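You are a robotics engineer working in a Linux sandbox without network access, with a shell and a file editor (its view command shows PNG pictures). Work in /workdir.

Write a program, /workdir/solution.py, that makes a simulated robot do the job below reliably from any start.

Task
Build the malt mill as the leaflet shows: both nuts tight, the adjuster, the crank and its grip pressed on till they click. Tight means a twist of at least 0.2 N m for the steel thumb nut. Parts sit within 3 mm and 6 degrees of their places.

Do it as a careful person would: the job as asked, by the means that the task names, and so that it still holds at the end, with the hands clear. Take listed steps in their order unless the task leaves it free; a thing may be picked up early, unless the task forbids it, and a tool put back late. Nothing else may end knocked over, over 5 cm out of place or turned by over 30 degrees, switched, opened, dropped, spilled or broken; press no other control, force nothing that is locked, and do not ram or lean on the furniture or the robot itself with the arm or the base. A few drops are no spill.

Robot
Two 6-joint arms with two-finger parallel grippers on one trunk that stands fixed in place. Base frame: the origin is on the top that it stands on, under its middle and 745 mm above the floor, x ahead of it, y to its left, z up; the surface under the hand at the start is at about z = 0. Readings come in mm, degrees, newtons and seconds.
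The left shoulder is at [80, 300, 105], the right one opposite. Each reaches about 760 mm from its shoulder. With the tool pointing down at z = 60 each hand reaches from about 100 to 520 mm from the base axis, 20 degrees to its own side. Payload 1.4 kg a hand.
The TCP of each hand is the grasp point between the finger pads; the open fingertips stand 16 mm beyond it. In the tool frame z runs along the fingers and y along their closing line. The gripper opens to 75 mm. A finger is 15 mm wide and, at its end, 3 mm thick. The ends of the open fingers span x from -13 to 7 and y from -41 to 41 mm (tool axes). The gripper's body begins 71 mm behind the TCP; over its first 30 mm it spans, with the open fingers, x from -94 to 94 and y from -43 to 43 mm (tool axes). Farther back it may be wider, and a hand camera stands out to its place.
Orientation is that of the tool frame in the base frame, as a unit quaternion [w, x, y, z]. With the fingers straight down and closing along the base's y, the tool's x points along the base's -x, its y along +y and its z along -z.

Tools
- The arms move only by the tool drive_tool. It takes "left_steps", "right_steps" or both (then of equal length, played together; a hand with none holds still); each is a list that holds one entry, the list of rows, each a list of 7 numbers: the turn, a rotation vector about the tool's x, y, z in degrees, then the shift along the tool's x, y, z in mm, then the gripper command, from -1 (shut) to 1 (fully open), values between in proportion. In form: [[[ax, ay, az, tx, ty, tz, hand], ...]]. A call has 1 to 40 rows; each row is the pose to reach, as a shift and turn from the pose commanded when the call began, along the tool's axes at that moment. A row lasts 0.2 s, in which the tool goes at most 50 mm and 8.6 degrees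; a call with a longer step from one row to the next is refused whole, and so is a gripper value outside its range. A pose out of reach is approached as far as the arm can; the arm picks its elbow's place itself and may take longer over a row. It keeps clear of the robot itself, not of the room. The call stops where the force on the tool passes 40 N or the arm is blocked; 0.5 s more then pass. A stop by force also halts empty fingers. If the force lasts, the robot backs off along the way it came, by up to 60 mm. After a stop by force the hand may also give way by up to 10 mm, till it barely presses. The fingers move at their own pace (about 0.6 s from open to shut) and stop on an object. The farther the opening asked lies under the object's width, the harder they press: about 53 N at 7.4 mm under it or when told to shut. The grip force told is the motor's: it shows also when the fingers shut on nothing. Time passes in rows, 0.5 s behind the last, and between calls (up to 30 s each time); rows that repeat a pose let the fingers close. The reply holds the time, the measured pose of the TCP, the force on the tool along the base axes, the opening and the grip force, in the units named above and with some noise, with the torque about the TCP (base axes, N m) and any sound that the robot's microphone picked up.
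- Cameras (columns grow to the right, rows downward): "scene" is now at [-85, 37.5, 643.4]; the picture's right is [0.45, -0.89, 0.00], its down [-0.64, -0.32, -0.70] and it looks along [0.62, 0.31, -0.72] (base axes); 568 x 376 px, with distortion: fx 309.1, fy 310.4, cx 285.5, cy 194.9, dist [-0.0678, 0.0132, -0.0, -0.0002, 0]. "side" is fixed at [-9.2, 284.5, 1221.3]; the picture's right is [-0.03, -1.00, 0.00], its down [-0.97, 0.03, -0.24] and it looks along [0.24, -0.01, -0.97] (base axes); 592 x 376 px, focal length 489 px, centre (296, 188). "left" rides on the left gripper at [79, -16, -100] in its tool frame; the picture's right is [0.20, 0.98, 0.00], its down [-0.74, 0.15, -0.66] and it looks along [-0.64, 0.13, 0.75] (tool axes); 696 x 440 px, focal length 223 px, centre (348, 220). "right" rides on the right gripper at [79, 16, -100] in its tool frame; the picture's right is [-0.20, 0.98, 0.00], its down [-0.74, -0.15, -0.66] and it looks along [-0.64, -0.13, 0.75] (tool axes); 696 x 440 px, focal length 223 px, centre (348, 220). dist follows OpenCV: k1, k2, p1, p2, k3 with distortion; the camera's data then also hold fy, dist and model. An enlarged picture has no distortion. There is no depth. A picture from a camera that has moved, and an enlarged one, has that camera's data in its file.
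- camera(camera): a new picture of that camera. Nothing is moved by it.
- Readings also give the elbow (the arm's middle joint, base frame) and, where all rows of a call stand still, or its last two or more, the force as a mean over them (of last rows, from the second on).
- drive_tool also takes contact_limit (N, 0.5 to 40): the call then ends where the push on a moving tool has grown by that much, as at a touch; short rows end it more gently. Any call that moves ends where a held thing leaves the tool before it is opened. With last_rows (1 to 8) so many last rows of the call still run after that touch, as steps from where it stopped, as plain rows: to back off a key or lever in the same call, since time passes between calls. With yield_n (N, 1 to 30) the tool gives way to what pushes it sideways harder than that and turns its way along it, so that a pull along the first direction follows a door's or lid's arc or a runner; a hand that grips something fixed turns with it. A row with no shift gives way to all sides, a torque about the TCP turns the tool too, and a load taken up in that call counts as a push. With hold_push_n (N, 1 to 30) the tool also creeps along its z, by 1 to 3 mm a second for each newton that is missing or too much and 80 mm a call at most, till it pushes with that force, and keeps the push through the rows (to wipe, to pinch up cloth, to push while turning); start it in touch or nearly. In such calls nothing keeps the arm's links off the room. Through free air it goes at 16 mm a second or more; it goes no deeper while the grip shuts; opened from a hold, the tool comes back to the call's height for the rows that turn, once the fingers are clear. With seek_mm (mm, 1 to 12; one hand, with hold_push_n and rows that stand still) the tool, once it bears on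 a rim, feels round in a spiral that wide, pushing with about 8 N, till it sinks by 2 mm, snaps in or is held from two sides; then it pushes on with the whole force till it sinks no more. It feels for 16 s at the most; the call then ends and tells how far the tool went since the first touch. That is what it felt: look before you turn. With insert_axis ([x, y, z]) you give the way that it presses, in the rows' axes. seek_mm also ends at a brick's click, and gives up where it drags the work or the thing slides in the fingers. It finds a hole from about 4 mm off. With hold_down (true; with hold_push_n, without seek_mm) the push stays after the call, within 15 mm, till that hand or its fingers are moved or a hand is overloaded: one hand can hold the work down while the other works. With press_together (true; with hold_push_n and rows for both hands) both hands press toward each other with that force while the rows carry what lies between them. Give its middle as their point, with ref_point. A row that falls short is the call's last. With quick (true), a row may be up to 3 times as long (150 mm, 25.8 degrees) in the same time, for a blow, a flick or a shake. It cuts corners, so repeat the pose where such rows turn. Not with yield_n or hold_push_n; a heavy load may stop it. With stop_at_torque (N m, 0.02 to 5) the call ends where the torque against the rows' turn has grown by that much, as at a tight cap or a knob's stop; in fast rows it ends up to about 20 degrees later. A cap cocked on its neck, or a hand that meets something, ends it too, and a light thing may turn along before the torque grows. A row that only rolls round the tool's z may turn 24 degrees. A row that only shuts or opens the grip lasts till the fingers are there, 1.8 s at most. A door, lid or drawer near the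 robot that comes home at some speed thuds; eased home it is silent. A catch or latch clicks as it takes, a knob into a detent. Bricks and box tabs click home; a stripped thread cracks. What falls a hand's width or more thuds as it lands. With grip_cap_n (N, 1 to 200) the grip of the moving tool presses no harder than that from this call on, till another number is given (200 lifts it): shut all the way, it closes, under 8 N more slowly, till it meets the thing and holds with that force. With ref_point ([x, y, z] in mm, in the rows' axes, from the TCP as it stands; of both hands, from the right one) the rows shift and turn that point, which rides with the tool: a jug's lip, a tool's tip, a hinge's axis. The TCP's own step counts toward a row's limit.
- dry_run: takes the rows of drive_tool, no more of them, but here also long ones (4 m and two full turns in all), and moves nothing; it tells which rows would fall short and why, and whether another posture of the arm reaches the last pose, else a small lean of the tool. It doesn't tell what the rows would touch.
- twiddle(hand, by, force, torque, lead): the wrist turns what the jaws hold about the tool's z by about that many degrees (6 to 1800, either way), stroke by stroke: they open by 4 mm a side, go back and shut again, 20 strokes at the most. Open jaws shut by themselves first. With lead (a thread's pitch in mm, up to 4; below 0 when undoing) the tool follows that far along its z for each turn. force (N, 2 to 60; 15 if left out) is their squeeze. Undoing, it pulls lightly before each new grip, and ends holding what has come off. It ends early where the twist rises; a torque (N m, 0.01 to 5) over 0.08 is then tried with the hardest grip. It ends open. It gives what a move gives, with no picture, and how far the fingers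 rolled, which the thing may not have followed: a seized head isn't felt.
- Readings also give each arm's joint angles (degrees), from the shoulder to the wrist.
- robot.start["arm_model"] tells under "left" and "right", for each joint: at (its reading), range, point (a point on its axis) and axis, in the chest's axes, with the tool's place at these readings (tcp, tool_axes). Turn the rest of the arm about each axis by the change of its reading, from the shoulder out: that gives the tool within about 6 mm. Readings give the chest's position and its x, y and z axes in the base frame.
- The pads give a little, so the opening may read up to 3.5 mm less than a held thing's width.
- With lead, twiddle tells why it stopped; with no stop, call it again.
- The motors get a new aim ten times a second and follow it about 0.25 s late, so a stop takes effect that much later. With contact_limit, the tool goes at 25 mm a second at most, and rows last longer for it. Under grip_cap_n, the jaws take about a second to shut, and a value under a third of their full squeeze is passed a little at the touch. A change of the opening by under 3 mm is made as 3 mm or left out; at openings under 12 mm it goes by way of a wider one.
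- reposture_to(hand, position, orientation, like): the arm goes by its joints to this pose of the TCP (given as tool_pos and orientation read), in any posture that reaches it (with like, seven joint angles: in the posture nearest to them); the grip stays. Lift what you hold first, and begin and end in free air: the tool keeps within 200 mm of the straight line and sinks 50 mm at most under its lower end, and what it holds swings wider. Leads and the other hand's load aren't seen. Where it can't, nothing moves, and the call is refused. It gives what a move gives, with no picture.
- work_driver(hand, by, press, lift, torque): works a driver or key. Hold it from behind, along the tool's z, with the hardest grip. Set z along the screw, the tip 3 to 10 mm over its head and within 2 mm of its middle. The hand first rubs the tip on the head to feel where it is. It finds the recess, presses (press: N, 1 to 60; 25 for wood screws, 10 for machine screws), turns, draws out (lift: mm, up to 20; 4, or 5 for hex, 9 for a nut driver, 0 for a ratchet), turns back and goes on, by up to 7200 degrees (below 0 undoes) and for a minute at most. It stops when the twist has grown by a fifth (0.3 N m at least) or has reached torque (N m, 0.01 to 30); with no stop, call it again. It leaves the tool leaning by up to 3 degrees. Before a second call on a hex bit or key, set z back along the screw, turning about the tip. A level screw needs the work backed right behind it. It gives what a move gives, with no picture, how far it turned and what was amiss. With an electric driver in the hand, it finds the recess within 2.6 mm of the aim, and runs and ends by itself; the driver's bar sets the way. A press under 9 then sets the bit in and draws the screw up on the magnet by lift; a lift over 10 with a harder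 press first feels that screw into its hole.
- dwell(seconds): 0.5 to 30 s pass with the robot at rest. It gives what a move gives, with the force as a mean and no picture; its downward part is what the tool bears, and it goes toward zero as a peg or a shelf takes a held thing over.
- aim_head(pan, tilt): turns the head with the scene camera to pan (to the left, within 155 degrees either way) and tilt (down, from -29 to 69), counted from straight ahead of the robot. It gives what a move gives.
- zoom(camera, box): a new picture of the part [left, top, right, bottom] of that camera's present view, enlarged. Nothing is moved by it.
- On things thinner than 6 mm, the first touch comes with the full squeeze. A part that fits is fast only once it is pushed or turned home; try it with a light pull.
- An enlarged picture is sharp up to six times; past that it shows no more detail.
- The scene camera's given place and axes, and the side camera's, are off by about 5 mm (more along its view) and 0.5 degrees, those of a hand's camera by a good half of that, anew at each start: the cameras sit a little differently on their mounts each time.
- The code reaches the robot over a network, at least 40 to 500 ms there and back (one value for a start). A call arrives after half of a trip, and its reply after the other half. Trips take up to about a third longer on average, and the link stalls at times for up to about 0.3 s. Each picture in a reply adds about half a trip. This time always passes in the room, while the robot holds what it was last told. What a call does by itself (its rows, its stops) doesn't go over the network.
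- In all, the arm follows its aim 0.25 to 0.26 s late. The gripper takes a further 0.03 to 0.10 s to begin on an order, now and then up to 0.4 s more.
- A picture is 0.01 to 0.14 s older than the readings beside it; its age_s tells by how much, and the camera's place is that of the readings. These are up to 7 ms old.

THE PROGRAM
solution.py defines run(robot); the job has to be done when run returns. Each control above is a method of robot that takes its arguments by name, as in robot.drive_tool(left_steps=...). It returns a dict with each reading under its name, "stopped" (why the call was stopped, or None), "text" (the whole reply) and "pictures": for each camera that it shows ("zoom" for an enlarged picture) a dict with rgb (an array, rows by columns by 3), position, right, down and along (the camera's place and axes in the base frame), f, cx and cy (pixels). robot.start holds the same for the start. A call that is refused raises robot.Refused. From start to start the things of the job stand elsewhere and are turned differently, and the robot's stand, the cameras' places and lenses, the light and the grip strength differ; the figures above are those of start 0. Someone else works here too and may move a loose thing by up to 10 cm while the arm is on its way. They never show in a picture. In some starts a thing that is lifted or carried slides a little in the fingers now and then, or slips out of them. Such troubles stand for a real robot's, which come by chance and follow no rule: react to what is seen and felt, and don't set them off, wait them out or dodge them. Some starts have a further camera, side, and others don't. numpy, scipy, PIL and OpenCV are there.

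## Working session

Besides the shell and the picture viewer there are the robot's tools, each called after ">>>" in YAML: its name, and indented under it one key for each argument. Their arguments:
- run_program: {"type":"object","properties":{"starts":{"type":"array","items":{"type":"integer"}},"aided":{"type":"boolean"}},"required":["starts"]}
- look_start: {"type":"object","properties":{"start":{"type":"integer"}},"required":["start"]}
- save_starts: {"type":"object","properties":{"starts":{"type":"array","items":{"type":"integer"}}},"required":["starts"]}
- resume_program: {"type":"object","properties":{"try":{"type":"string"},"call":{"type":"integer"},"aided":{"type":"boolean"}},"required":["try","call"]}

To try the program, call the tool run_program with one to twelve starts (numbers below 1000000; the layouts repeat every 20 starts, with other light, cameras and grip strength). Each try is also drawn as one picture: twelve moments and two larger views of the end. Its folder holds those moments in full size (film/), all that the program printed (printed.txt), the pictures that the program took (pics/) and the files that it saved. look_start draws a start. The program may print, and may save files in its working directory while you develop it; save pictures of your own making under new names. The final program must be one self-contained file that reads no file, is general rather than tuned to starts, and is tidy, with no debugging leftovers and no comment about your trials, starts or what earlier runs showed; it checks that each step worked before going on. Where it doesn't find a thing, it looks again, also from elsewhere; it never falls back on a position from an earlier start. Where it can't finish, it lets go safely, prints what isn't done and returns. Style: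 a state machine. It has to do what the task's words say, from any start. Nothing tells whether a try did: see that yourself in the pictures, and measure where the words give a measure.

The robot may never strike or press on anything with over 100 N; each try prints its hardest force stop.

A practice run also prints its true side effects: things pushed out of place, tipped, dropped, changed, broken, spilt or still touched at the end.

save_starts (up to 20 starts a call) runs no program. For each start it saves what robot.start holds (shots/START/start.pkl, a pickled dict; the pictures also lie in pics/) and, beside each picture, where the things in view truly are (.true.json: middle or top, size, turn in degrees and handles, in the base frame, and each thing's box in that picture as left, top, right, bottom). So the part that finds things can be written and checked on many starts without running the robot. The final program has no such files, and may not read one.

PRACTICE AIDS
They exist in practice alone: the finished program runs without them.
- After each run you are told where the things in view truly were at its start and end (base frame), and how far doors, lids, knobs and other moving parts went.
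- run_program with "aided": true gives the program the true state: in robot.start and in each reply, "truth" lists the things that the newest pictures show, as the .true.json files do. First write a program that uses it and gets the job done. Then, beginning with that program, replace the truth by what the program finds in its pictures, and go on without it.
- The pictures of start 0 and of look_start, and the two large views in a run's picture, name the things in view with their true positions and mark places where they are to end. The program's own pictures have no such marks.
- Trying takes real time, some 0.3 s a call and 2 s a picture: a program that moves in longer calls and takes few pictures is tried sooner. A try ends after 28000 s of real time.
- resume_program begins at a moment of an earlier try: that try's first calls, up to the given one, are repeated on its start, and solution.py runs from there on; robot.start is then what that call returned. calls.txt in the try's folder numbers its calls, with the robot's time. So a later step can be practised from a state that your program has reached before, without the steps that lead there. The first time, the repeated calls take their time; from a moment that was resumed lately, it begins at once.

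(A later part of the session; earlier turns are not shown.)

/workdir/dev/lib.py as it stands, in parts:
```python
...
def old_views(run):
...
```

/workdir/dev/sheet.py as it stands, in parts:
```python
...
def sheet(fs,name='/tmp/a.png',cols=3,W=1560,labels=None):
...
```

```bash
cd /workdir && cat src/a_head.py src/b_kin.py src/c_calib.py
```

```text
"""Builds the malt mill as its leaflet shows, with the left arm and the camera on its hand.

Lengths are in mm, angles in degrees, forces in N, and poses are 4x4 matrices in the base frame.
"""
import itertools
from dataclasses import dataclass, field

import cv2
import numpy as np
from scipy import ndimage
from scipy.spatial.transform import Rotation

UP = np.array([0.0, 0.0, 1.0])


# ---------------------------------------------------------------- poses

def pose(rotation=np.eye(3), position=(0, 0, 0)):
    rotation, position = np.asarray(rotation, float), np.asarray(position, float)
    out = np.zeros(np.broadcast_shapes(rotation.shape[:-2], position.shape[:-1]) + (4, 4))
    out[..., :3, :3], out[..., :3, 3], out[..., 3, 3] = rotation, position, 1
    return out


def shift(position):
    return pose(position=position)


def turn(axis, degrees):
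    """A turn about the x, y or z axis (0, 1 or 2)."""
    angle = np.radians(degrees)
    i, j = (axis + 1) % 3, (axis + 2) % 3
    out = np.zeros(np.shape(angle) + (4, 4))
    out[..., axis, axis] = out[..., 3, 3] = 1
    out[..., i, i] = out[..., j, j] = np.cos(angle)
    out[..., j, i] = np.sin(angle)
    out[..., i, j] = -out[..., j, i]
    return out


def inverse(frame):
    back = np.swapaxes(frame[..., :3, :3], -1, -2)
    return pose(back, -(back @ frame[..., :3, 3:])[..., 0])


def apply(frame, points):
    points = np.asarray(points, float)
    if points.ndim == 1:
        return frame[..., :3, :3] @ points + frame[..., :3, 3]
    return points @ np.swapaxes(frame[..., :3, :3], -1, -2) + frame[..., None, :3, 3]


def from_twist(twist):
    """The pose given by a rotation vector and a shift."""
    return pose(Rotation.from_rotvec(twist[:3], degrees=True).as_matrix(), twist[3:])


def to_twist(frame):
    return np.r_[Rotation.from_matrix(frame[:3, :3]).as_rotvec(degrees=True), frame[:3, 3]]


def length(vectors):
    return np.linalg.norm(vectors, axis=-1)


def unit(vectors):
    return vectors / np.maximum(length(vectors), 1e-9)[..., None]


def angle_between(a, b):
    return np.degrees(np.arccos(np.clip(np.sum(unit(a) * unit(b), -1), -1, 1)))


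def heading(vector):
    return np.degrees(np.arctan2(vector[..., 1], vector[..., 0]))


def wrap(degrees):
    return (degrees + 180) % 360 - 180


def swing(frame, axis):
    """The frame turned about its origin by the least angle that lays its z along the axis."""
    normal = np.cross(frame[:3, 2], axis)
    if length(normal) < 1e-9:
        normal = frame[:3, 0]
    rotation = Rotation.from_rotvec(unit(normal) * angle_between(frame[:3, 2], axis), degrees=True)
    return pose(rotation.as_matrix() @ frame[:3, :3], frame[:3, 3])


def grid(*axes):
    """All combinations of the given values, one array for each axis."""
    return [values.ravel() for values in np.meshgrid(*axes, indexing="ij")]


# ---------------------------------------------------------------- the left arm's kinematics

ARM_FOOT = np.array([60.0, 300.0, 105.0])
SHOULDER_OUT, UPPER_ARM, FOREARM, WRIST_DROP = 20.0, 264.0, (245.0, 60.0), 74.0
WRIST_TO_TCP = np.array([44.0, 0.0, 166.3])
JOINT_MIN = np.array([-148.0, -88.0, 2.0, -88.0, 2.0, -118.0])
JOINT_MAX = np.array([173.0, 118.0, 175.0, 88.0, 178.0, 118.0])
JOINT_GIVE = np.array([0.0, 0.04, 0.01, 0.29, 0.95, 0.95])  # degrees for each N m


def link_frames(joints):
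    """The frames at the shoulder, elbow, forearm's end, wrist and TCP."""
    q = np.moveaxis(np.asarray(joints, float), -1, 0)
    shoulder = shift(ARM_FOOT) @ turn(2, -q[0]) @ shift([SHOULDER_OUT, 0, 0]) @ turn(1, q[1])
    elbow = shoulder @ shift([0, 0, UPPER_ARM]) @ turn(1, q[2] - 90)
    knuckle = elbow @ shift([FOREARM[0], 0, FOREARM[1]]) @ turn(1, q[3] - 90)
    wrist = knuckle @ shift([0, 0, -WRIST_DROP]) @ turn(0, q[4] - 90)
    tool = wrist @ turn(2, q[5]) @ turn(1, 180) @ shift(WRIST_TO_TCP)
    return shoulder, elbow, knuckle, wrist, tool


def forward(joints):
    return link_frames(joints)[-1]


def backward(tool):
    """The joint angles of a TCP pose, NaN beyond the arm's length."""
    wrist = apply(tool, -WRIST_TO_TCP) - ARM_FOOT
    yaw = heading(wrist)
    local = turn(2, -yaw) @ tool @ turn(1, 180)
    pitch = np.arctan2(local[..., 0, 2], local[..., 2, 2])
    out = length(wrist[..., :2]) - SHOULDER_OUT + WRIST_DROP * np.sin(pitch)
    high = wrist[..., 2] + WRIST_DROP * np.cos(pitch)
    fore = np.hypot(*FOREARM)
    with np.errstate(invalid="ignore"):
        bend = np.arccos((out ** 2 + high ** 2 - UPPER_ARM ** 2 - fore ** 2) / (2 * UPPER_ARM * fore))
    second = np.arctan2(out, high) - np.arctan2(fore * np.sin(bend), UPPER_ARM + fore * np.cos(bend))
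    third = bend + np.arctan2(FOREARM[1], FOREARM[0])
    return np.degrees(np.stack([
        -np.radians(yaw), second, third, pitch + np.pi - second - third,
        np.arccos(np.clip(local[..., 1, 2], -1, 1)), np.arctan2(local[..., 1, 0], local[..., 1, 1])], -1))


def joint_axes(joints):
    """A point on each joint's axis and its direction, and the frames of the links."""
    frames = shoulder, elbow, knuckle, wrist, tool = link_frames(joints)
    across = shoulder[..., :3, 1]
    points = [np.broadcast_to(ARM_FOOT, across.shape)] + [f[..., :3, 3] for f in (shoulder, elbow, knuckle, wrist, wrist)]
    axes = [np.broadcast_to(-UP, across.shape), across, across, across, wrist[..., :3, 0], wrist[..., :3, 2]]
    return np.stack(points, -2), np.stack(axes, -2), frames


def jacobian(joints):
    """How far the TCP goes for each degree of each joint (3 x 6)."""
    points, axes, frames = joint_axes(joints)
    return np.radians(np.cross(axes, frames[-1][:3, 3] - points)).T


def gravity_torques(joints, load=0.0):
    """The torque of the arm's weight, and of a load in kg at the TCP, on each joint in N m."""
    points, axes, (shoulder, elbow, knuckle, wrist, tool) = joint_axes(joints)
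    weights = [(2, 1.2, apply(shoulder, [0, 0, UPPER_ARM / 2])), (3, 1.0, apply(elbow, [122, 0, 30])),
               (4, 0.45, apply(knuckle, [0, 0, -37])), (5, 0.4, wrist[..., :3, 3]),
               (6, 0.7, apply(tool, [-44, 0, -100])), (6, load, tool[..., :3, 3])]
    torques = 0
    for carriers, mass, centre in weights:
        moment = np.cross(centre[..., None, :] - points, -9.81e-3 * mass * UP)
        torques = torques + np.sum(moment * axes, -1) * (np.arange(6) < carriers)
    return torques


def joint_room(joints):
    """How far the joint nearest to its end is from it; negative where there is no such posture."""
    return np.nan_to_num(np.minimum(joints - JOINT_MIN, JOINT_MAX - joints).min(-1), nan=-99)


def read_tool(reply):
    w, x, y, z = reply["left_orientation"]
    return pose(Rotation.from_quat([x, y, z, w]).as_matrix(), reply["left_tool_pos"])


def read_joints(reply):
    """The joint readings, sharpened with the finer reading of the TCP's place."""
    joints = np.delete(np.array(reply["left_joint angles"], float), 2)
    slope = jacobian(joints)
    miss = reply["left_tool_pos"] - forward(joints)[:3, 3]
    return joints + slope.T @ np.linalg.solve(slope @ slope.T + 4 * np.eye(3), miss)


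# ---------------------------------------------------------------- where the hand and its camera truly are

CAMERA_MOUNT = pose(Rotation.from_matrix([[0.202, -0.739, -0.643], [0.979, 0.152, 0.133], [0, -0.656, 0.755]])
                    .as_matrix(), [78.9, -16.3, -99.8])
FOCAL, PICTURE = 223.1, (696, 440)
GRIPPER_OUTLINE = np.array([(120, 280), (265, 175), (425, 175), (550, 330), (510, 440), (160, 440)])
BACKLASH = np.array([0.1, 0, 0, 0, 0, 0])


@dataclass
class Stance:
    """What the true pose of the hand follows from: the readings, the last way of each joint and the load."""
    joints: np.ndarray
    ways: np.ndarray
    load: float = 0.0

    def __post_init__(self):
        self.bent = self.joints + JOINT_GIVE * gravity_torques(self.joints, self.load) - BACKLASH * self.ways


@dataclass
class Calibration:
    """The zero errors of the joints and the place of the camera on the hand."""
    zero: np.ndarray = field(default_factory=lambda: np.zeros(6))
    mount: np.ndarray = field(default_factory=CAMERA_MOUNT.copy)

    def tool(self, stance):
        return forward(stance.bent + self.zero)

    def camera(self, stance):
        return self.tool(stance) @ self.mount

    def reading_for(self, true_joints, load=0.0):
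        return true_joints - self.zero - JOINT_GIVE * gravity_torques(true_joints, load)
```

```bash
cd /workdir && cat src/d_shapes.py src/e_vision.py
```

```text
# ---------------------------------------------------------------- shapes

@dataclass
class Solid:
    """A box or a cylinder along z, with round holes (x, y, radius, from z, to z) along z."""
    centre: np.ndarray
    half: np.ndarray
    is_round: bool
    holes: tuple = ()

    def distance(self, points):
        """How far the points lie outside; the holes count as filled."""
        offset = np.abs(points - self.centre)
        if self.is_round:
            over = np.stack([np.hypot(offset[..., 0], offset[..., 1]), offset[..., 2]], -1) - self.half[1:]
        else:
            over = offset - self.half
        return length(np.maximum(over, 0)) + np.minimum(over.max(-1), 0)

    def hides(self, points, eye, margin):
        """Whether the solid, grown by the margin, lies between each point and the eye."""
        start, way, half = points - self.centre, eye - points + 1e-9, self.half + margin
        ends = (np.array([-half, half])[:, None] - start) / way
        enter, leave = np.maximum(ends.min(0).max(1), 0), np.minimum(ends.max(0).min(1), 1)
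        if self.is_round:
            a, b = np.sum(way[:, :2] ** 2, 1), np.sum(way[:, :2] * start[:, :2], 1)
            root = np.sqrt(np.maximum(b * b - a * (np.sum(start[:, :2] ** 2, 1) - half[0] ** 2), 0))
            enter, leave = np.maximum(enter, (-b - root) / a), np.minimum(leave, (-b + root) / a)
        hidden = enter < leave
        for x, y, radius, low, high in self.holes:
            passes = True
            for step in (enter, leave):
                at = points + way * step[:, None]
                passes &= (np.hypot(at[:, 0] - x, at[:, 1] - y) < radius - margin) & (at[:, 2] > low) & (at[:, 2] < high)
            hidden &= ~passes
        return hidden


class Shape:
    """Solids, and the edges by which a picture shows them."""

    def __init__(self):
        self.solids, self.lines, self.circles, self.barrels = [], [], [], []

    def box(self, centre, size, holes=()):
        centre, half = np.array(centre, float), np.array(size) / 2
        self.solids.append(Solid(centre, half, False, tuple((x, y, r, -1e3, 1e3) for x, y, r in holes)))
        for axis, a, b in itertools.product(range(3), (-1, 1), (-1, 1)):
            self.lines.append([centre + half * np.roll([end, a, b], axis) for end in (-1, 1)])
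        self.circles += [(x, y, centre[2] + side * half[2], r) for x, y, r in holes for side in (-1, 1)]
        return self

    def lathe(self, profile, at=(0, 0), bore=None):
        """A turned body from its (radius, z) outline, bottom first, and its bore (radius, from z, to z)."""
        holes = ()
        if bore:
            holes = ((*at, bore[0], bore[1] - 0.1, bore[2] + 0.1),)
            self.circles += [(*at, z, bore[0]) for z in bore[1:] if z in (profile[0][1], profile[-1][1])]
        self.circles += [(*at, z, radius) for radius, z in profile]
        for (r0, z0), (r1, z1) in zip(profile, profile[1:]):
            if z1 > z0:
                radius = min(r0, r1)
                self.solids.append(Solid(np.array([*at, (z0 + z1) / 2]), np.array([radius, radius, (z1 - z0) / 2]),
                                         True, holes))
                if r0 == r1:
                    self.barrels.append((*at, z0, z1, radius))
        return self

    def bounds(self):
        corners = np.array([solid.centre + side * solid.half for solid in self.solids for side in (-1, 1)])
        return corners.min(0), corners.max(0)

    def distance(self, points):
        return np.min([solid.distance(points) for solid in self.solids], 0)

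    def hides(self, points, eye, margin=-0.15):
        hidden = np.zeros(len(points), bool)
        for solid in self.solids:
            hidden |= solid.hides(points, eye, margin)
        return hidden

    def edges(self, eye, spacing):
        """Points along all edges and along the flanks of the barrels as seen from the eye, and their directions."""
        lines, points, ways = list(self.lines), [], []
        for x, y, low, high, radius in self.barrels:
            towards = eye[:2] - (x, y)
            if length(towards) > radius:
                for side in (-1, 1):
                    angle = np.arctan2(towards[1], towards[0]) + side * np.arccos(radius / length(towards))
                    lines.append([np.array([x + radius * np.cos(angle), y + radius * np.sin(angle), z])
                                  for z in (low, high)])
        for start, end in lines:
            count = max(int(length(end - start) / spacing), 1)
            points.append(start + np.outer((np.arange(count) + 0.5) / count, end - start))
            ways.append(np.tile(unit(end - start), (count, 1)))
        for x, y, z, radius in self.circles:
            angle = np.linspace(0, 2 * np.pi, max(int(2 * np.pi * radius / spacing), 12), endpoint=False)
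            points.append(np.c_[x + radius * np.cos(angle), y + radius * np.sin(angle), np.full(len(angle), z)])
            ways.append(np.c_[-np.sin(angle), np.cos(angle), 0 * angle])
        return np.concatenate(points), np.concatenate(ways)


# ---------------------------------------------------------------- fitting shapes to pictures

class View:
    """A picture of the hand's camera, with the pose of the camera and the things that may hide others in it."""

    def __init__(self, picture, stance, opening=75.0):
        self.rgb, self.focal, self.stance, self.opening = picture["rgb"], picture["f"], stance, opening
        self.centre = np.array([picture["cx"], picture["cy"]]) - 0.5
        self.size = np.array(self.rgb.shape[1::-1])
        self.smooth = cv2.GaussianBlur(self.rgb.astype(np.float32), (0, 0), 0.8)
        self.grain = max(np.median(length(np.diff(self.smooth[::4], axis=1))), 0.25)
        self.camera = self.tool = None
        self.blockers = []

    def place(self, calibration):
        self.tool, self.camera = calibration.tool(self.stance), calibration.camera(self.stance)
        return self

    def project(self, points):
        local = (points - self.camera[:3, 3]) @ self.camera[:3, :3]
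        return local[..., :2] / np.maximum(local[..., 2:], 1) * self.focal + self.centre

    def mm_per_pixel(self, point):
        local = apply(inverse(self.camera), point)
        return max(local[2], 20) / self.focal

    def shows(self, points, border=3):
        """Whether the points lie in the picture and neither the gripper nor a blocker hides them."""
        pixels = self.project(points)
        seen = np.all((pixels > border) & (pixels < self.size - 1 - border), 1)
        seen &= (points - self.camera[:3, 3]) @ self.camera[:3, 2] > 20
        to_tool = inverse(self.tool)
        seen[seen] = ~gripper_hides(apply(to_tool, points[seen]), apply(to_tool, self.camera[:3, 3]), self.opening)
        for shape, frame in self.blockers:
            back = inverse(frame)
            seen[seen] = ~shape.hides(apply(back, points[seen]), apply(back, self.camera[:3, 3]), 0.5)
        return seen

    def outline(self, shape, frame, spacing):
        """The visible edge points of a shape, their pixels, and the normals of the edges in the picture."""
        eye = apply(inverse(frame), self.camera[:3, 3])
        points, ways = shape.edges(eye, spacing)
        clear = ~shape.hides(points, eye)
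        points, ways = apply(frame, points[clear]), ways[clear] @ frame[:3, :3].T
        seen = self.shows(points) & (points[:, 2] > -3 - 1e3 * (frame[2, 3] < -50))
        points, ways = points[seen], ways[seen]
        pixels = self.project(points)
        along = self.project(points + 0.1 * ways) - pixels
        long_enough = length(along) > 0.025 / self.mm_per_pixel(frame[:3, 3])
        return points[long_enough], pixels[long_enough], unit(along[long_enough]) @ [[0, 1], [-1, 0]]

    def steps(self, pixels, normals, reach):
        """Where the colour steps along each normal, and how clearly (0 to 1; 0 where it does not)."""
        offsets = np.arange(-reach - 2, reach + 3, dtype=np.float32)
        along = normals @ [[0, 1], [-1, 0]]
        colours = 0
        for side in (-2, 0, 2):
            at = (pixels + side * along)[:, None] + offsets[:, None] * normals[:, None]
            colours = colours + cv2.remap(self.smooth, at.astype(np.float32), None, cv2.INTER_LINEAR,
                                          borderMode=cv2.BORDER_REPLICATE) / 3
        slope = length(colours[:, 2:] - colours[:, :-2]) / 2
        left, middle, right = slope[:, :-2], slope[:, 1:-1], slope[:, 2:]
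        peak = (middle > left) & (middle >= right)
        where = offsets[2:-2] + np.where(peak, (right - left) / np.maximum(2 * (2 * middle - left - right), 1e-6), 0)
        return where, peak * middle ** 2 / (middle ** 2 + (3 * self.grain) ** 2)


FINGER_SIDES = np.array([[1, 0, 0, 8.5], [0, 0, 1, 18], [-0.69, 0, 0.72, 24], [0, 0, -1, 75], [-1, 0, 0, 97],
                         [0, -1, 0, 1.0], [0, 0.94, 0.34, 10.5], [0, 1, 0, 29]])


def gripper_hides(points, eye, opening):
    """Whether a finger or the gripper's body lies between the points and the eye, all in the tool frame."""
    hidden = Solid(np.array([-44, 0, -105]), np.array([54, 48, 37]), False).hides(points, eye, 0)
    for side in (-1, 1):
        start, end = [p * [1, side, 1] - [0, opening / 2, 0] for p in (points, eye)]
        room = FINGER_SIDES[:, 3] - start @ FINGER_SIDES[:, :3].T
        rate = (end - start) @ FINGER_SIDES[:, :3].T + 1e-9
        enter = np.where(rate < 0, room / rate, 0).max(1, initial=0)
        hidden |= enter < np.where(rate > 0, room / rate, 1).min(1, initial=1)
    return hidden


def pixel_slopes(view, points, normals, pivot):
    """How far each point crosses its edge in the picture for each degree and mm of a twist about the pivot."""
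    local = (points - view.camera[:3, 3]) @ view.camera[:3, :3]
    push = np.c_[normals, -np.sum(normals * local[:, :2], 1) / local[:, 2]] * view.focal / local[:, 2:]
    push = push @ view.camera[:3, :3].T
    return np.c_[np.radians(np.cross(points - pivot, push)), push]


def nudge(frame, twist):
    """The frame turned about its own origin and shifted, both along the base axes."""
    step = from_twist(twist)
    return pose(step[:3, :3] @ frame[:3, :3], frame[:3, 3] + step[:3, 3])


def offset_from(frame, origin):
    return np.r_[to_twist(frame @ inverse(origin))[:3], frame[:3, 3] - origin[:3, 3]]


@dataclass
class Fit:
    frame: np.ndarray
    support: float
    points: int
    information: np.ndarray


def refine(shape, frame, views, spread, tolerances=(2.0, 1.0, 0.5, 0.3), prior=None):
    """Moves a shape till its edges lie on those of the pictures.

    The spread says how far it may go from the prior: six standard deviations, or their covariance.
    The support is the share of the visible edges found, beyond what chance gives.
    """
    prior = frame if prior is None else prior
    stiffness = np.linalg.inv(np.diag(np.square(spread, dtype=float)) if np.ndim(spread) == 1 else spread)
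    spacing = np.clip(length(np.subtract(*shape.bounds())) / 50, 1.2, 6)
    support, count, information = 0.0, 0, np.zeros((6, 6))
    for tolerance in tolerances:
        evidence = []
        for view in views:
            points, pixels, normals = view.outline(shape, frame, spacing)
            if len(points) >= 8:
                scale = view.mm_per_pixel(points.mean(0))
                width = max(tolerance / scale, 0.7)
                evidence.append((pixel_slopes(view, points, normals, frame[:3, 3]), width, scale,
                                 *view.steps(pixels, normals, int(max(2.5 * width, 5)))))
        if not evidence:
            return Fit(frame, 0.0, 0, information)
        twist, away = np.zeros(6), offset_from(frame, prior)
        for _ in range(5):
            information, pull, found, count = np.zeros((6, 6)), np.zeros(6), 0.0, 0
            for slopes, width, scale, where, clarity in evidence:
                merit = clarity * np.exp(-0.5 * ((where - (slopes @ twist)[:, None]) / width) ** 2)
                rows, best = np.arange(len(where)), merit.argmax(1)
                noise = (max(0.4 * width, 0.15 / scale)) ** 2 * max(len(rows) / 30, 1)
                weighted = slopes.T * merit[rows, best] / noise
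                information += weighted @ slopes
                pull += weighted @ where[rows, best]
                found += merit[rows, best].sum() - 0.5 * np.minimum(2.5 * width * clarity.mean(1), 1).sum()
                count += len(rows)
            twist = np.linalg.solve(information + stiffness, pull - stiffness @ away)
        frame, support = nudge(frame, twist), found / count
    return Fit(frame, support, count, information)
```

```bash
cd /workdir && cat dev/lib.py dev/dims.py dev/d1.py dev/exp0.py dev/e3.py dev/sheet.py; cat shots/0/pics/*side.true.json | head -120
```

```text
import glob,os,sys,pickle,time,json
for _f in sorted(glob.glob('/workdir/src/*.py')): exec(compile(open(_f).read(),_f,'exec'))
np.set_printoptions(precision=2,suppress=True,linewidth=190)
sys.path.insert(0,'/workdir/dev')
from sheet import sheet
def old_views(run):
    L=pickle.load(open(run+'/log.pkl','rb'));out=[];last=None;prev=None;ways=np.zeros(6)
    for e in L:
        r=e['reply']
        if 'left_tool_pos' in r:
            q=read_joints(r)
            if prev is not None: ways=np.where(abs(q-prev)>.3,np.sign(q-prev),ways)
            prev=q
        if e['name'] in('camera','zoom') and e['args']['camera']=='left':
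            v=View(list(r['pictures'].values())[0],Stance(prev,ways));v.tag=e['tag'];out.append(v)
    return out
def overlay(v,items,zoom=1,crop=None,spacing=1.5):
    im=cv2.resize((255*(v.rgb/255.)**.75).astype('u1'),None,fx=zoom,fy=zoom,interpolation=cv2.INTER_CUBIC);allp=[]
    for k,(sh,fr) in enumerate(items):
        _,px,_=v.outline(sh,fr,spacing);px=(px+.5)*zoom-.5;allp.append(px)
        for p in px: cv2.circle(im,tuple(map(int,np.round(p*8))),4,[(0,255,255),(255,0,255),(0,255,0),(255,255,0)][k%4],-1,cv2.LINE_AA,3)
    if crop and sum(map(len,allp)):
        p=np.concatenate(allp);c=(p.min(0)+p.max(0))/2;h=max((np.ptp(p,axis=0)/[1.4,1]).max()/2*crop,20)
        im=cv2.getRectSubPix(im,(int(2.8*h),int(2*h)),tuple(map(float,c)))
    return im
def truth(start):
    out={}
    for c in('scene','side','left','right'):
        for t in json.load(open(f'/workdir/shots/{start%20}/pics/000_{c}.true.json'))['things']: out[(t['name'],*t['centre'])]=t
    return list(out.values())
from lib import *
def cal_of(run):
    z,m,P=pickle.load(open(run+'/cal2.pkl','rb'));return Calibration(z,m)
def fit_dims(build,p0,frame,views,spread,tols=(2,1.5,1,.7,.5,.3,.3),psd=3,per_view=None,spacing=1.5):
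    names=list(p0);x=np.array([p0[n] for n in names],float);x0=x.copy();f0=frame;n=len(x);nv=len(views)
    shifts=np.zeros((nv,6))
    for tol in tols:
        sh=build(**dict(zip(names,x)));N=n+6+6*nv;ev=[]
        for i,v in enumerate(views):
            fr=nudge(frame,shifts[i]);eye=apply(inverse(fr),v.camera[:3,3]);P,W=sh.edges(eye,spacing)
            ok=~sh.hides(P,eye);Pw=apply(fr,P);ok&=v.shows(Pw)
            px=v.project(Pw);al=v.project(Pw+.1*W@fr[:3,:3].T)-px;sc=v.mm_per_pixel(fr[:3,3]);ok&=length(al)>.025/sc
            if ok.sum()<8: continue
            nr=(unit(al)@[[0,1],[-1,0]])[ok];J=np.zeros((ok.sum(),N));S=pixel_slopes(v,Pw[ok],nr,fr[:3,3]);J[:,n:n+6]=S;J[:,n+6+6*i:n+12+6*i]=S
            for k in range(n):
                for h in(1e-4,-1e-4):
                    y=x.copy();y[k]+=h;P2=build(**dict(zip(names,y))).edges(eye,spacing)[0]
                    if len(P2)==len(P): J[:,k]=((v.project(apply(fr,P2[ok]))-px[ok])*nr).sum(1)/h;break
            w=max(tol/sc,.7);ev.append((J,w,sc,*v.steps(px[ok],nr,int(max(2.5*w,5)))))
        pv=per_view if per_view is not None else [.06]*3+[.5]*3
        K=1/np.r_[np.full(n,psd),spread,np.tile(pv,nv)]**2;away=np.r_[x-x0,offset_from(frame,f0),shifts.ravel()];d=np.zeros(N)
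        for it in range(6):
            H=np.diag(K);g=-K*away;sup=[]
            for J,w,sc,wh,cl in ev:
                m=cl*np.exp(-.5*((wh-(J@d)[:,None])/w)**2);r=np.arange(len(m));b=m.argmax(1);W=J.T*m[r,b]/max(.4*w,.15/sc)**2/3
                H+=W@J;g+=W@wh[r,b];sup.append(m[r,b].mean())
            d=np.linalg.solve(H,g)
        x+=d[:n];frame=nudge(frame,d[n:n+6]);shifts+=d[n+6:].reshape(-1,6)
    sd=np.sqrt(np.diag(np.linalg.inv(H)))[:n]
    print(' '.join(f'{a}={b:.2f}({c:.2f})' for a,b,c in zip(names,x,sd)),'| pos',frame[:3,3],'z',frame[:3,2],'yaw %.1f'%heading(frame[:3,0]),'sup %.2f'%np.mean(sup),len(ev),'shift rms',shifts.std(0)[3:])
    return build(**dict(zip(names,x))),frame,shifts
from dims import *
def plate(L=156,W=54,T=10,h=17,r=8.5,g=58,r1=5,r2=5): return Shape().box((0,0,0),(L,W,T),[(h,0,r),(-h,0,r),(g,0,r1),(-g,0,r2)])
def base(BL=190,BW=100,BT=12,L=156,W=54,T=10,h=17,r=8.5,g=58,rr=4,top=140):
    s=Shape().box((0,0,BT/2),(BL,BW,BT)).box((0,0,BT+T/2),(L,W,T),[(h,0,r),(-h,0,r)])
    for k in(-1,1): s.lathe([(rr,BT+T),(rr,top-1),(rr-1,top)],(k*g,0))
    return s
import inspect
def dflt(f): return {k:v.default for k,v in inspect.signature(f).parameters.items()}
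if __name__=='__main__':
  for run in('runs/007_start0','runs/007_start24'):
    c=cal_of(run);V=[v.place(c) for v in old_views(run) if v.tag=='cal']
    F=shift([468,320,27])@turn(2,90);B=shift([326,320,12])@turn(2,90)
    V=[v for v in V if length(v.camera[:3,3]-B[:3,3])<400]
    F=refine(plate(),F,V,[2,2,2,10,10,10],(8,6,4,3,2,1)).frame;B=refine(base(),B,V,[2,2,2,10,10,10],(8,6,4,3,2,1)).frame
    sp,F,_=fit_dims(plate,dflt(plate),F,V,[1,1,1,5,5,5],spacing=3)
    sb,B,sh=fit_dims(base,dflt(base),B,V,[1,1,1,5,5,5],spacing=3,tols=(4,3,2,1.5,1,.7,.5,.5),psd=10)
  d=[length(v.camera[:3,3]-B[:3,3])+1e3*(1-v.shows(apply(B,np.array([[95,50,0],[-95,50,0],[95,-50,0],[-95,-50,0]]))).mean()) for v in V];o=np.argsort(d)
  sheet([overlay(V[i],[(sp,F),(sb,B)],2,1.2,3) for i in o[[0,3,6,9]]],cols=2,W=1400)
import pickle
LOG=[]
class Rig:
    def __init__(s,robot):
        s.robot=robot;s.last=robot.start;s.q={h:joints(robot.start,h) for h in('left','right')};s.g={'left':1,'right':1}
        s.T={h:fk(s.q[h],h) for h in s.q}
    def call(s,name,tag=None,**k):
        r=getattr(s.robot,name)(**k)
        if 'left_tool_pos' in r: s.last=r
        LOG.append(dict(name=name,tag=tag,args=k,reply=r,cmd={h:s.T[h].copy() for h in s.T}))
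        return r
    def sync(s,h,q):
        T=fk(q,h);s.q[h]=np.array(q,float);s.T[h]=T
        return s.call('reposture_to',hand=h,position=list(map(float,T[:3,3])),orientation=quat(T[:3,:3]))
    def goq(s,h,q,speed=1,**k):
        q=np.array(q,float);q0=s.q[h]
        for n in range(1,400):
            Ts=[fk(q0+(q-q0)*i/n,h) for i in range(n+1)]
            d=[row(a,b,1) for a,b in zip(Ts,Ts[1:])]
            if max(np.linalg.norm(x[:3]) for x in d)<8*speed and max(np.linalg.norm(x[3:6]) for x in d)<45*speed:break
        Ts=Ts[1:]
        while Ts:
            part,Ts=Ts[:40],Ts[40:]
            rows=[row(s.T[h],T,s.g[h]) for T in part];s.T[h]=part[-1]
            r=s.call('drive_tool',**{h+'_steps':[rows]},**k)
        s.q[h]=q
        return r
    def save(s): pickle.dump(LOG,open('log.pkl','wb'))
import sys;sys.path.insert(0,'/workdir/dev')
from errm import grav
from e2 import *
import e2;e2.__dict__.update(globals())
CAL=pickle.load(open('/workdir/runs/007_start0/cal.pkl','rb'));SAG=np.array([0,.04,.01,.29,.95,0])
def cam(q): return fk(q+CAL['off']+SAG*grav(q))@CAL['Tc']
def safe2(q):
    if np.any(q<LO+3) or np.any(q>HI-3): return False
    T=fk(q)
    for p,r in (([0,0,0],45),([79,-16,-100],25),([-44,0,-85],85)):
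        x=(T@[*p,1])[:3]
        if x[2]-r<165 or x[0]+r>560 or x[1]-r<-120 or np.hypot(x[0]+30,x[1])<r+120 or np.hypot(x[0]-60,x[1]-300)<r+80: return False
    return q[1]>-35 and q[2]<125
def run(robot):
    g=Rig(robot);rng=np.random.default_rng(1);home=np.array([0,-5,75,75,90,0.])
    g.sync('left',g.q['left']+[0,-12,-5,-4,0,0]);g.goq('left',home)
    Q=[q for q in rng.uniform([-75,-30,20,0,10,-115],[45,70,120,86,170,115],(40000,6)) if safe2(q)]
    C=np.array([fk(q)@CAL['Tc'] for q in Q])
    T=dict(long=([510,682,28],80),short=([441,705,66],80),bush=([223,427,20],20),bushflip=([282,721,8],20),ring=([394,576,17],20),nut=([315,142,20],20),adj=([280,96,20],20),
      tube=([470,150,60],55),plate=([460,320,27],70),crank=([385,152,23],65),grip=([210,152,23],36),base=([305,320,40],85),rod=([305,378,130],25),blocks=([470,560,25],55),rest=([365,40,25],35))
    for name,(P,half) in T.items():
        p=np.einsum('nji,nj->ni',C[:,:3,:3],P-C[:,:3,3]);dist=np.linalg.norm(p,axis=1);v=(P-C[:,:3,3])/dist[:,None]
        ok=(p[:,2]>0)&((p[:,1]+half)/p[:,2]<-.18)&((p[:,1]-half)/p[:,2]>-.8)&(abs(p[:,0])/p[:,2]<.35)
        for cost in (dist/400+2*np.hypot(v[:,0],v[:,1]),dist/400-2*v[:,2]):
            for i in np.argsort(cost+100*~ok):
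                if all(safe2(home+(Q[i]-home)*t) for t in np.linspace(0,1,15)): break
            if not all(safe2(g.q['left']+(Q[i]-g.q['left'])*t) for t in np.linspace(0,1,15)): g.goq('left',home)
            g.goq('left',Q[i]);r=g.call('dwell',seconds=.5)
            c=cam(ik(reading(r,'left')));p1=inv(c)@[*P,1];u=348+223.1*p1[0]/p1[2];w=220+223.1*p1[1]/p1[2];a=max(37,223*half/p1[2]*1.1)
            u=np.clip(u,1.58*a,696-1.58*a);w=np.clip(w,a,440-a)
            g.call('zoom',tag=name,camera='left',box=[int(u-1.58*a),int(w-a),int(u+1.58*a),int(w+a)])
    # fine positioning test
    g.goq('left',home);np.set_printoptions(precision=2,suppress=True)
    for trial in range(4):
        q=np.array([0,10,75,70,90,0.])+rng.uniform(-8,8,6);Tt=fk(q);g.goq('left',q);out=[]
        for it in range(7):
            Tr=reading(g.last,'left');out.append(np.linalg.norm(Tr[:3,3]-Tt[:3,3]))
            qc=g.q['left']+(q-ik(Tr))*(1 if trial<2 else .7);T1=fk(qc);rows=[row(g.T['left'],T1,1)];g.T['left']=T1;g.q['left']=qc
            g.call('drive_tool',left_steps=[rows])
        print(np.array(out),qc-q,q-ik(reading(g.last,'left')))
    g.save()
import sys
from PIL import Image, ImageDraw
def sheet(fs,name='/tmp/a.png',cols=3,W=1560,labels=None):
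    ims=[Image.open(f) if isinstance(f,str) else (f if isinstance(f,Image.Image) else Image.fromarray(f)) for f in fs]
    w=W//cols;h=int(max(w*i.size[1]/i.size[0] for i in ims))
    S=Image.new('RGB',(w*cols,h*((len(ims)+cols-1)//cols)))
    for k,i in enumerate(ims):
        j=i.convert('RGB').resize((w,int(w*i.size[1]/i.size[0])),Image.LANCZOS)
        t=labels[k] if labels else (fs[k].split('/')[-1] if isinstance(fs[k],str) else str(k))
        ImageDraw.Draw(j).text((3,3),str(t),fill=(255,255,0))
        S.paste(j,((k%cols)*w,(k//cols)*h))
    S.save(name)
if __name__=='__main__': sheet(sys.argv[3:],cols=int(sys.argv[1]),W=int(sys.argv[2]))
{"time_s": 0.0, "things": [{"name": "bronze bush", "centre": [223.0, 427.0, 20.0], "size": [22.0, 22.0, 16.0], "yaw": -158.0, "tilt": 0, "foot_top_z": [12.0, 29.0], "box": [229, 207, 238, 216]}, {"name": "bronze bush", "centre": [282.0, 721.0, 8.0], "size": [22.0, 22.0, 16.0], "yaw": 109.0, "tilt": 180, "foot_top_z": [0.0, 17.0], "box": [114, 190, 124, 199]}, {"name": "bronze bush", "centre": [157.0, 257.0, 8.0], "size": [22.0, 22.0, 16.0], "yaw": -17.0, "tilt": 0, "foot_top_z": [0.0, 17.0], "box": [298, 232, 307, 241]}, {"name": "bronze bush", "centre": [346.0, 723.0, 8.0], "size": [22.0, 22.0, 16.0], "yaw": 170.0, "tilt": 0, "foot_top_z": [0.0, 17.0], "box": [114, 165, 123, 174]}, {"name": "long drive roller", "centre": [510.0, 682.0, 28.0], "size": [32.0, 32.0, 145.0], "yaw": 155.0, "tilt": 90, "foot_top_z": [6.0, 49.0], "box": [110, 95, 161, 121]}, {"name": "short idler roller", "centre": [441.0, 705.0, 66.0], "size": [32.0, 32.0, 133.0], "yaw": -70.0, "tilt": 0, "foot_top_z": [0.0, 133.0], "box": [109, 115, 133, 139]}, {"name": "white thrust ring", "centre": [212.0, 591.0, 17.0], "size": [23.0, 23.0, 9.0], "yaw": -49.0, "tilt":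 0, "foot_top_z": [12.0, 21.0], "box": [163, 214, 173, 224]}, {"name": "black spacer tube", "centre": [470.0, 150.0, 59.0], "size": [20.0, 20.0, 93.0], "yaw": -90.0, "tilt": 0, "foot_top_z": [12.0, 105.0], "box": [335, 99, 346, 121]}, {"name": "white thrust ring", "centre": [394.0, 576.0, 17.0], "size": [23.0, 23.0, 9.0], "yaw": -33.0, "tilt": 0, "foot_top_z": [12.0, 21.0], "box": [171, 144, 181, 154]}, {"name": "black spacer tube", "centre": [470.0, 80.0, 59.0], "size": [20.0, 20.0, 93.0], "yaw": -90.0, "tilt": 0, "foot_top_z": [12.0, 105.0], "box": [362, 99, 375, 120]}, {"name": "red end plate", "centre": [460.0, 320.0, 27.0], "size": [156.0, 54.0, 10.0], "yaw": -90.0, "tilt": 0, "foot_top_z": [22.0, 32.0], "box": [244, 111, 305, 132]}, {"name": "steel thumb nut", "centre": [315.0, 142.0, 20.0], "size": [24.0, 24.0, 16.0], "yaw": -142.0, "tilt": 0, "foot_top_z": [12.0, 28.0], "box": [341, 168, 351, 178]}, {"name": "steel thumb nut", "centre": [416.0, 3.0, 20.0], "size": [24.0, 24.0, 16.0], "yaw": 116.0, "tilt": 0, "foot_top_z": [12.0, 28.0], "box": [392, 129, 402, 139]}, {"name": "yellow gap adjuster", "centre": [280.0, 96.0, 20.0], "size": [23.0, 23.0, 16.0], "yaw": -120.0, "tilt": 0, "foot_top_z": [12.0, 28.0], "box": [360, 181, 370, 191]}, {"name": "green crank", "centre": [385.0, 152.0, 23.0], "size": [122.0, 22.0, 68.0], "yaw": 121.0, "tilt": 90, "foot_top_z": [12.0, 34.0], "box": [321, 126, 362, 170]}, {"name": "wooden crank grip", "centre": [210.0, 152.0, 23.0], "size": [23.0, 23.0, 60.0], "yaw": -42.0, "tilt": 90, "foot_top_z": [9.0, 37.0], "box": [333, 203, 356, 225]}]}
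```

View /workdir/start0/pics/000_side.png

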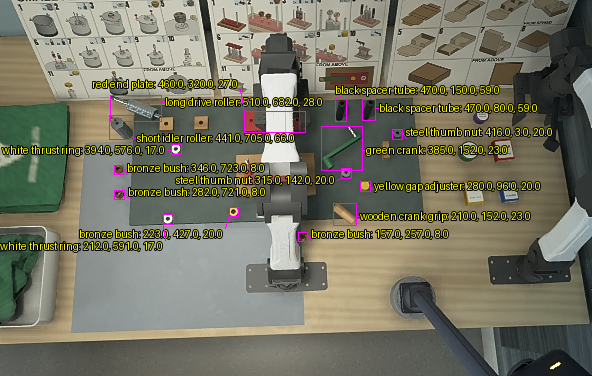

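View /workdir/start0/pics/000_scene.png

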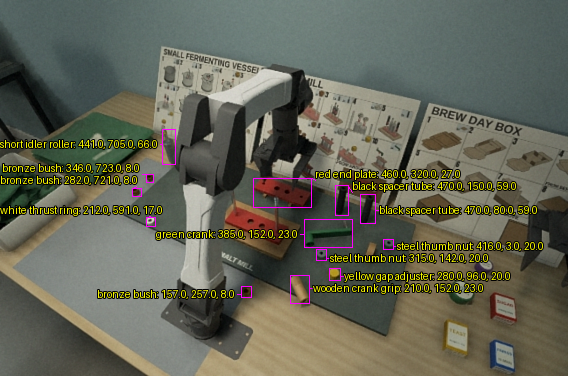

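```bash
cd /workdir && ls runs/008_start0/pics | grep png | tr '\n' ' '; ls runs/003_start0/pics | grep png | tr '\n' ' '; ls pics; cat > /tmp/s.py <<'E'
import sys;sys.path.insert(0,'/workdir/dev')
from lib import *
V=old_views('/workdir/runs/008_start0')
print([v.tag for v in V])
sheet([(255*(v.rgb/255.)**.75).astype('u1') for v in V],cols=5,W=2000,labels=[f'{i} {v.tag}' for i,v in enumerate(V)])
E
python3 /tmp/s.py
```

```text
000_left.png 000_right.png 000_scene.png 000_side.png 006_zoom.png 010_zoom.png 013_zoom.png 017_zoom.png 022_zoom.png 027_zoom.png 031_zoom.png 035_zoom.png 040_zoom.png 045_zoom.png 050_zoom.png 055_zoom.png 060_zoom.png 065_zoom.png 069_zoom.png 073_zoom.png 078_zoom.png 083_zoom.png 087_zoom.png 092_zoom.png 096_zoom.png 100_zoom.png 103_zoom.png 107_zoom.png 110_zoom.png 114_zoom.png 117_zoom.png 121_zoom.png 125_zoom.png 130_zoom.png 000_left.png 000_right.png 000_scene.png 000_side.png ['long', 'long', 'short', 'short', 'bush', 'bush', 'bushflip', 'bushflip', 'ring', 'ring', 'nut', 'nut', 'adj', 'adj', 'tube', 'tube', 'plate', 'plate', 'crank', 'crank', 'grip', 'grip', 'base', 'base', 'rod', 'rod', 'blocks', 'blocks', 'rest', 'rest']
```

View /tmp/a.png

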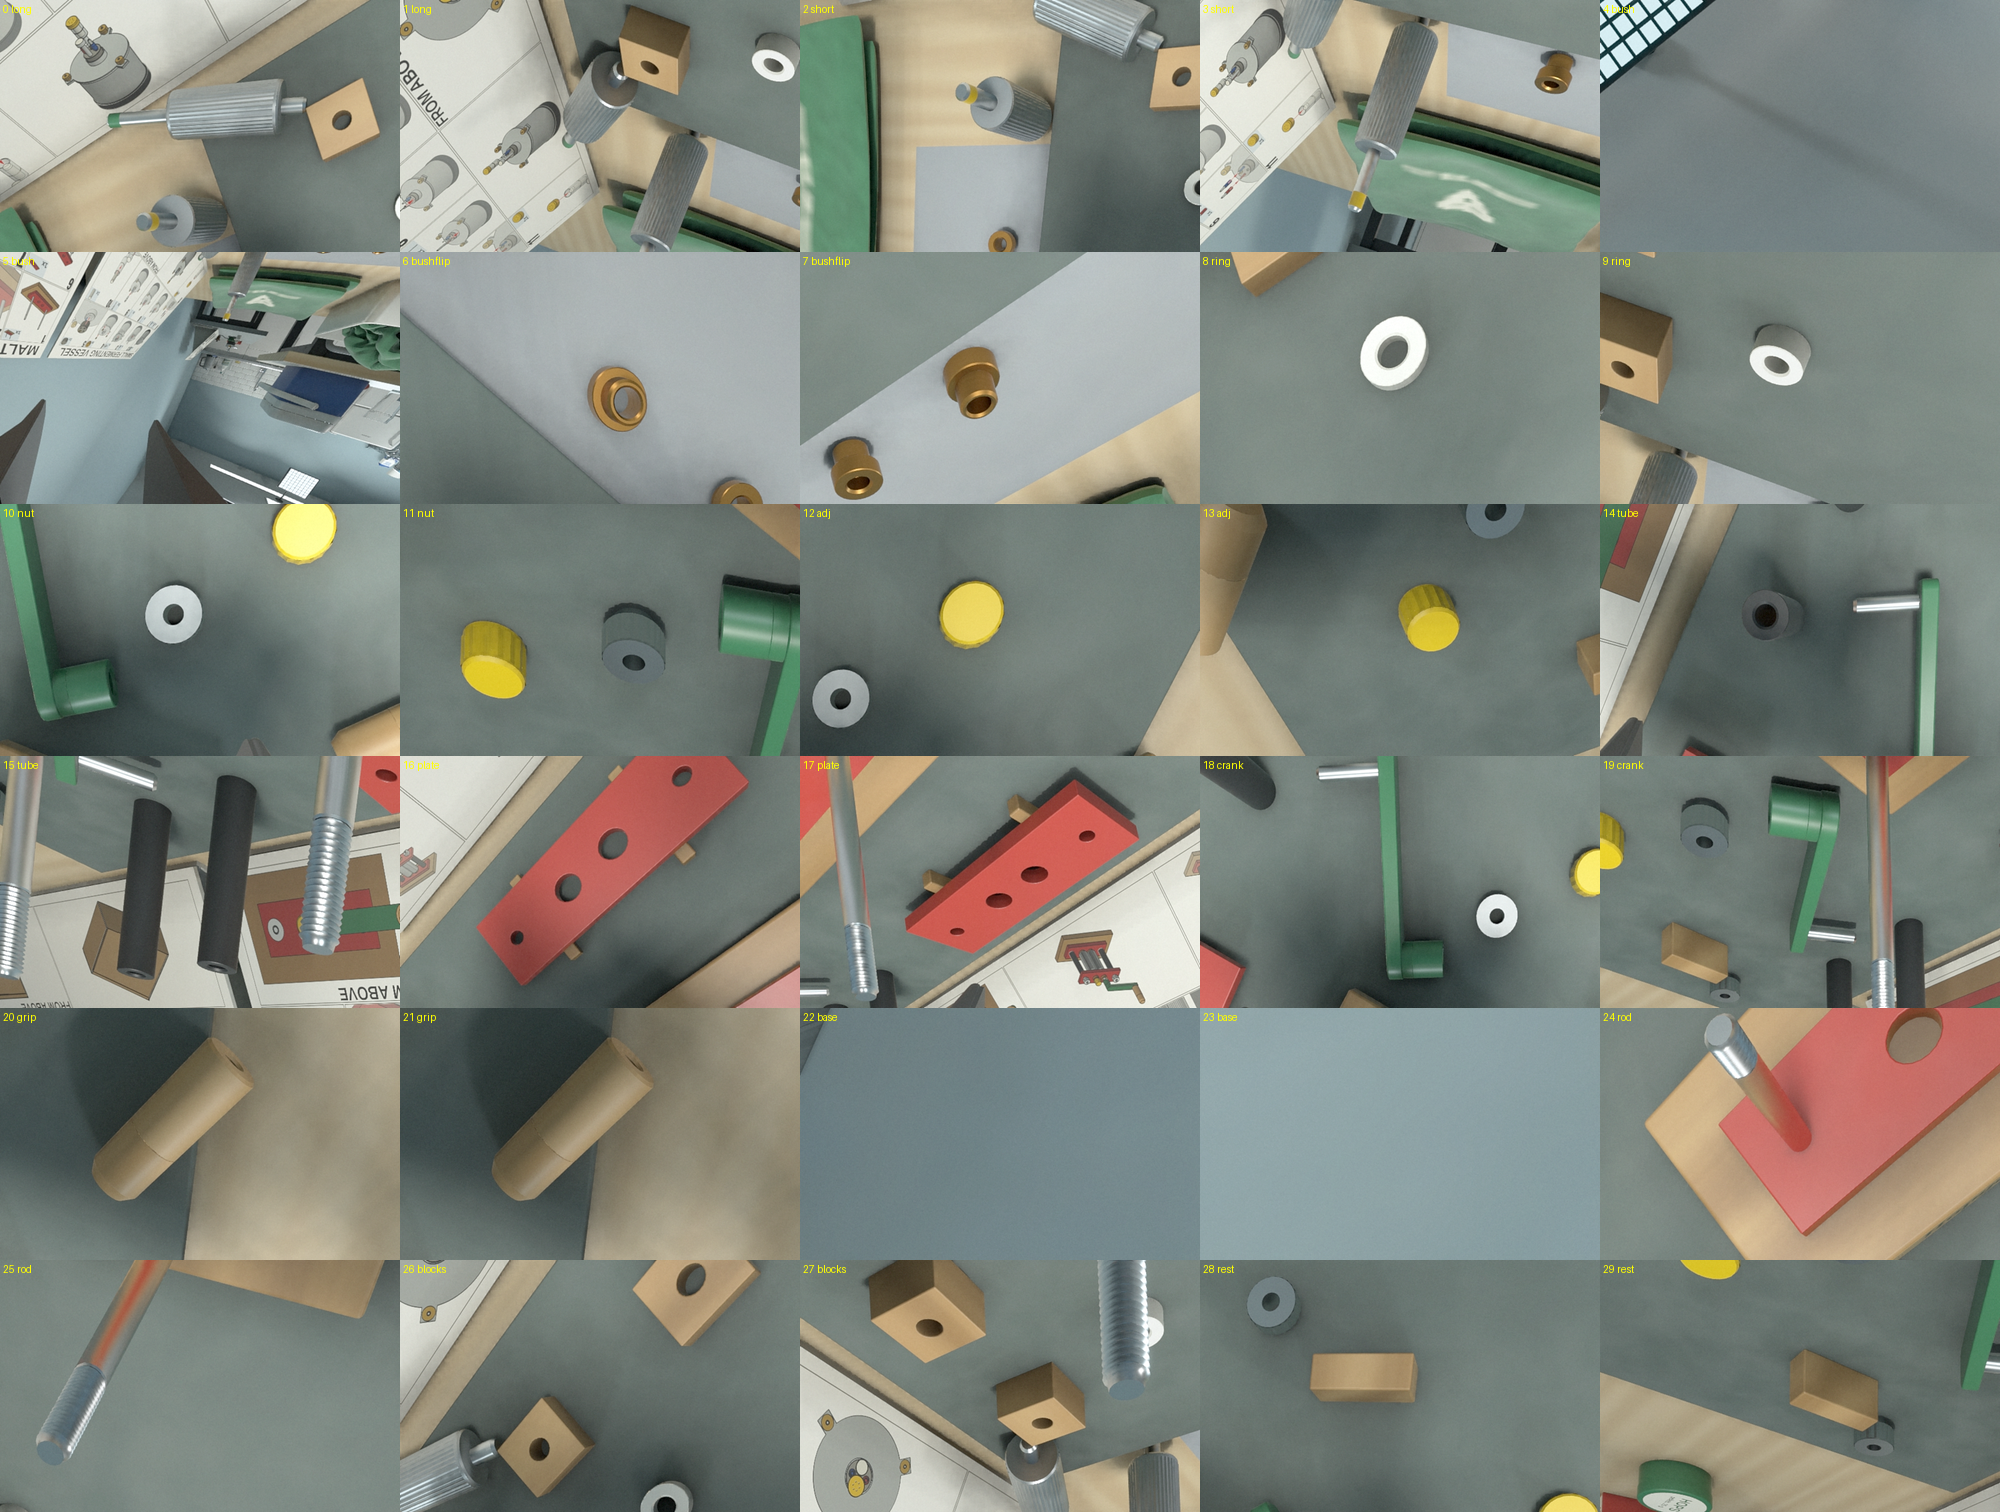

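```bash
cd /workdir && cat > /tmp/s.py <<'E'
import sys;sys.path.insert(0,'/workdir/dev')
from lib import *
V=old_views('/workdir/runs/008_start0')
def c(i,x,y,h): 
    return cv2.resize(cv2.getRectSubPix((255*(V[i].rgb/255.)**.75).astype('u1'),(int(h*1.4),h),(x*1.74,y*1.74)),None,fx=3,fy=3,interpolation=cv2.INTER_CUBIC)
sheet([c(0,210,110,280),c(3,190,120,400),c(7,172,130,150),c(7,58,215,120),c(11,235,140,160),c(11,92,155,160),c(19,205,55,170),c(10,85,185,170),c(14,300,100,170),c(20,170,110,320),c(15,180,130,380),c(25,80,150,220)],cols=4,W=2000)
E
python3 /tmp/s.py
```

```text
(no output)
```

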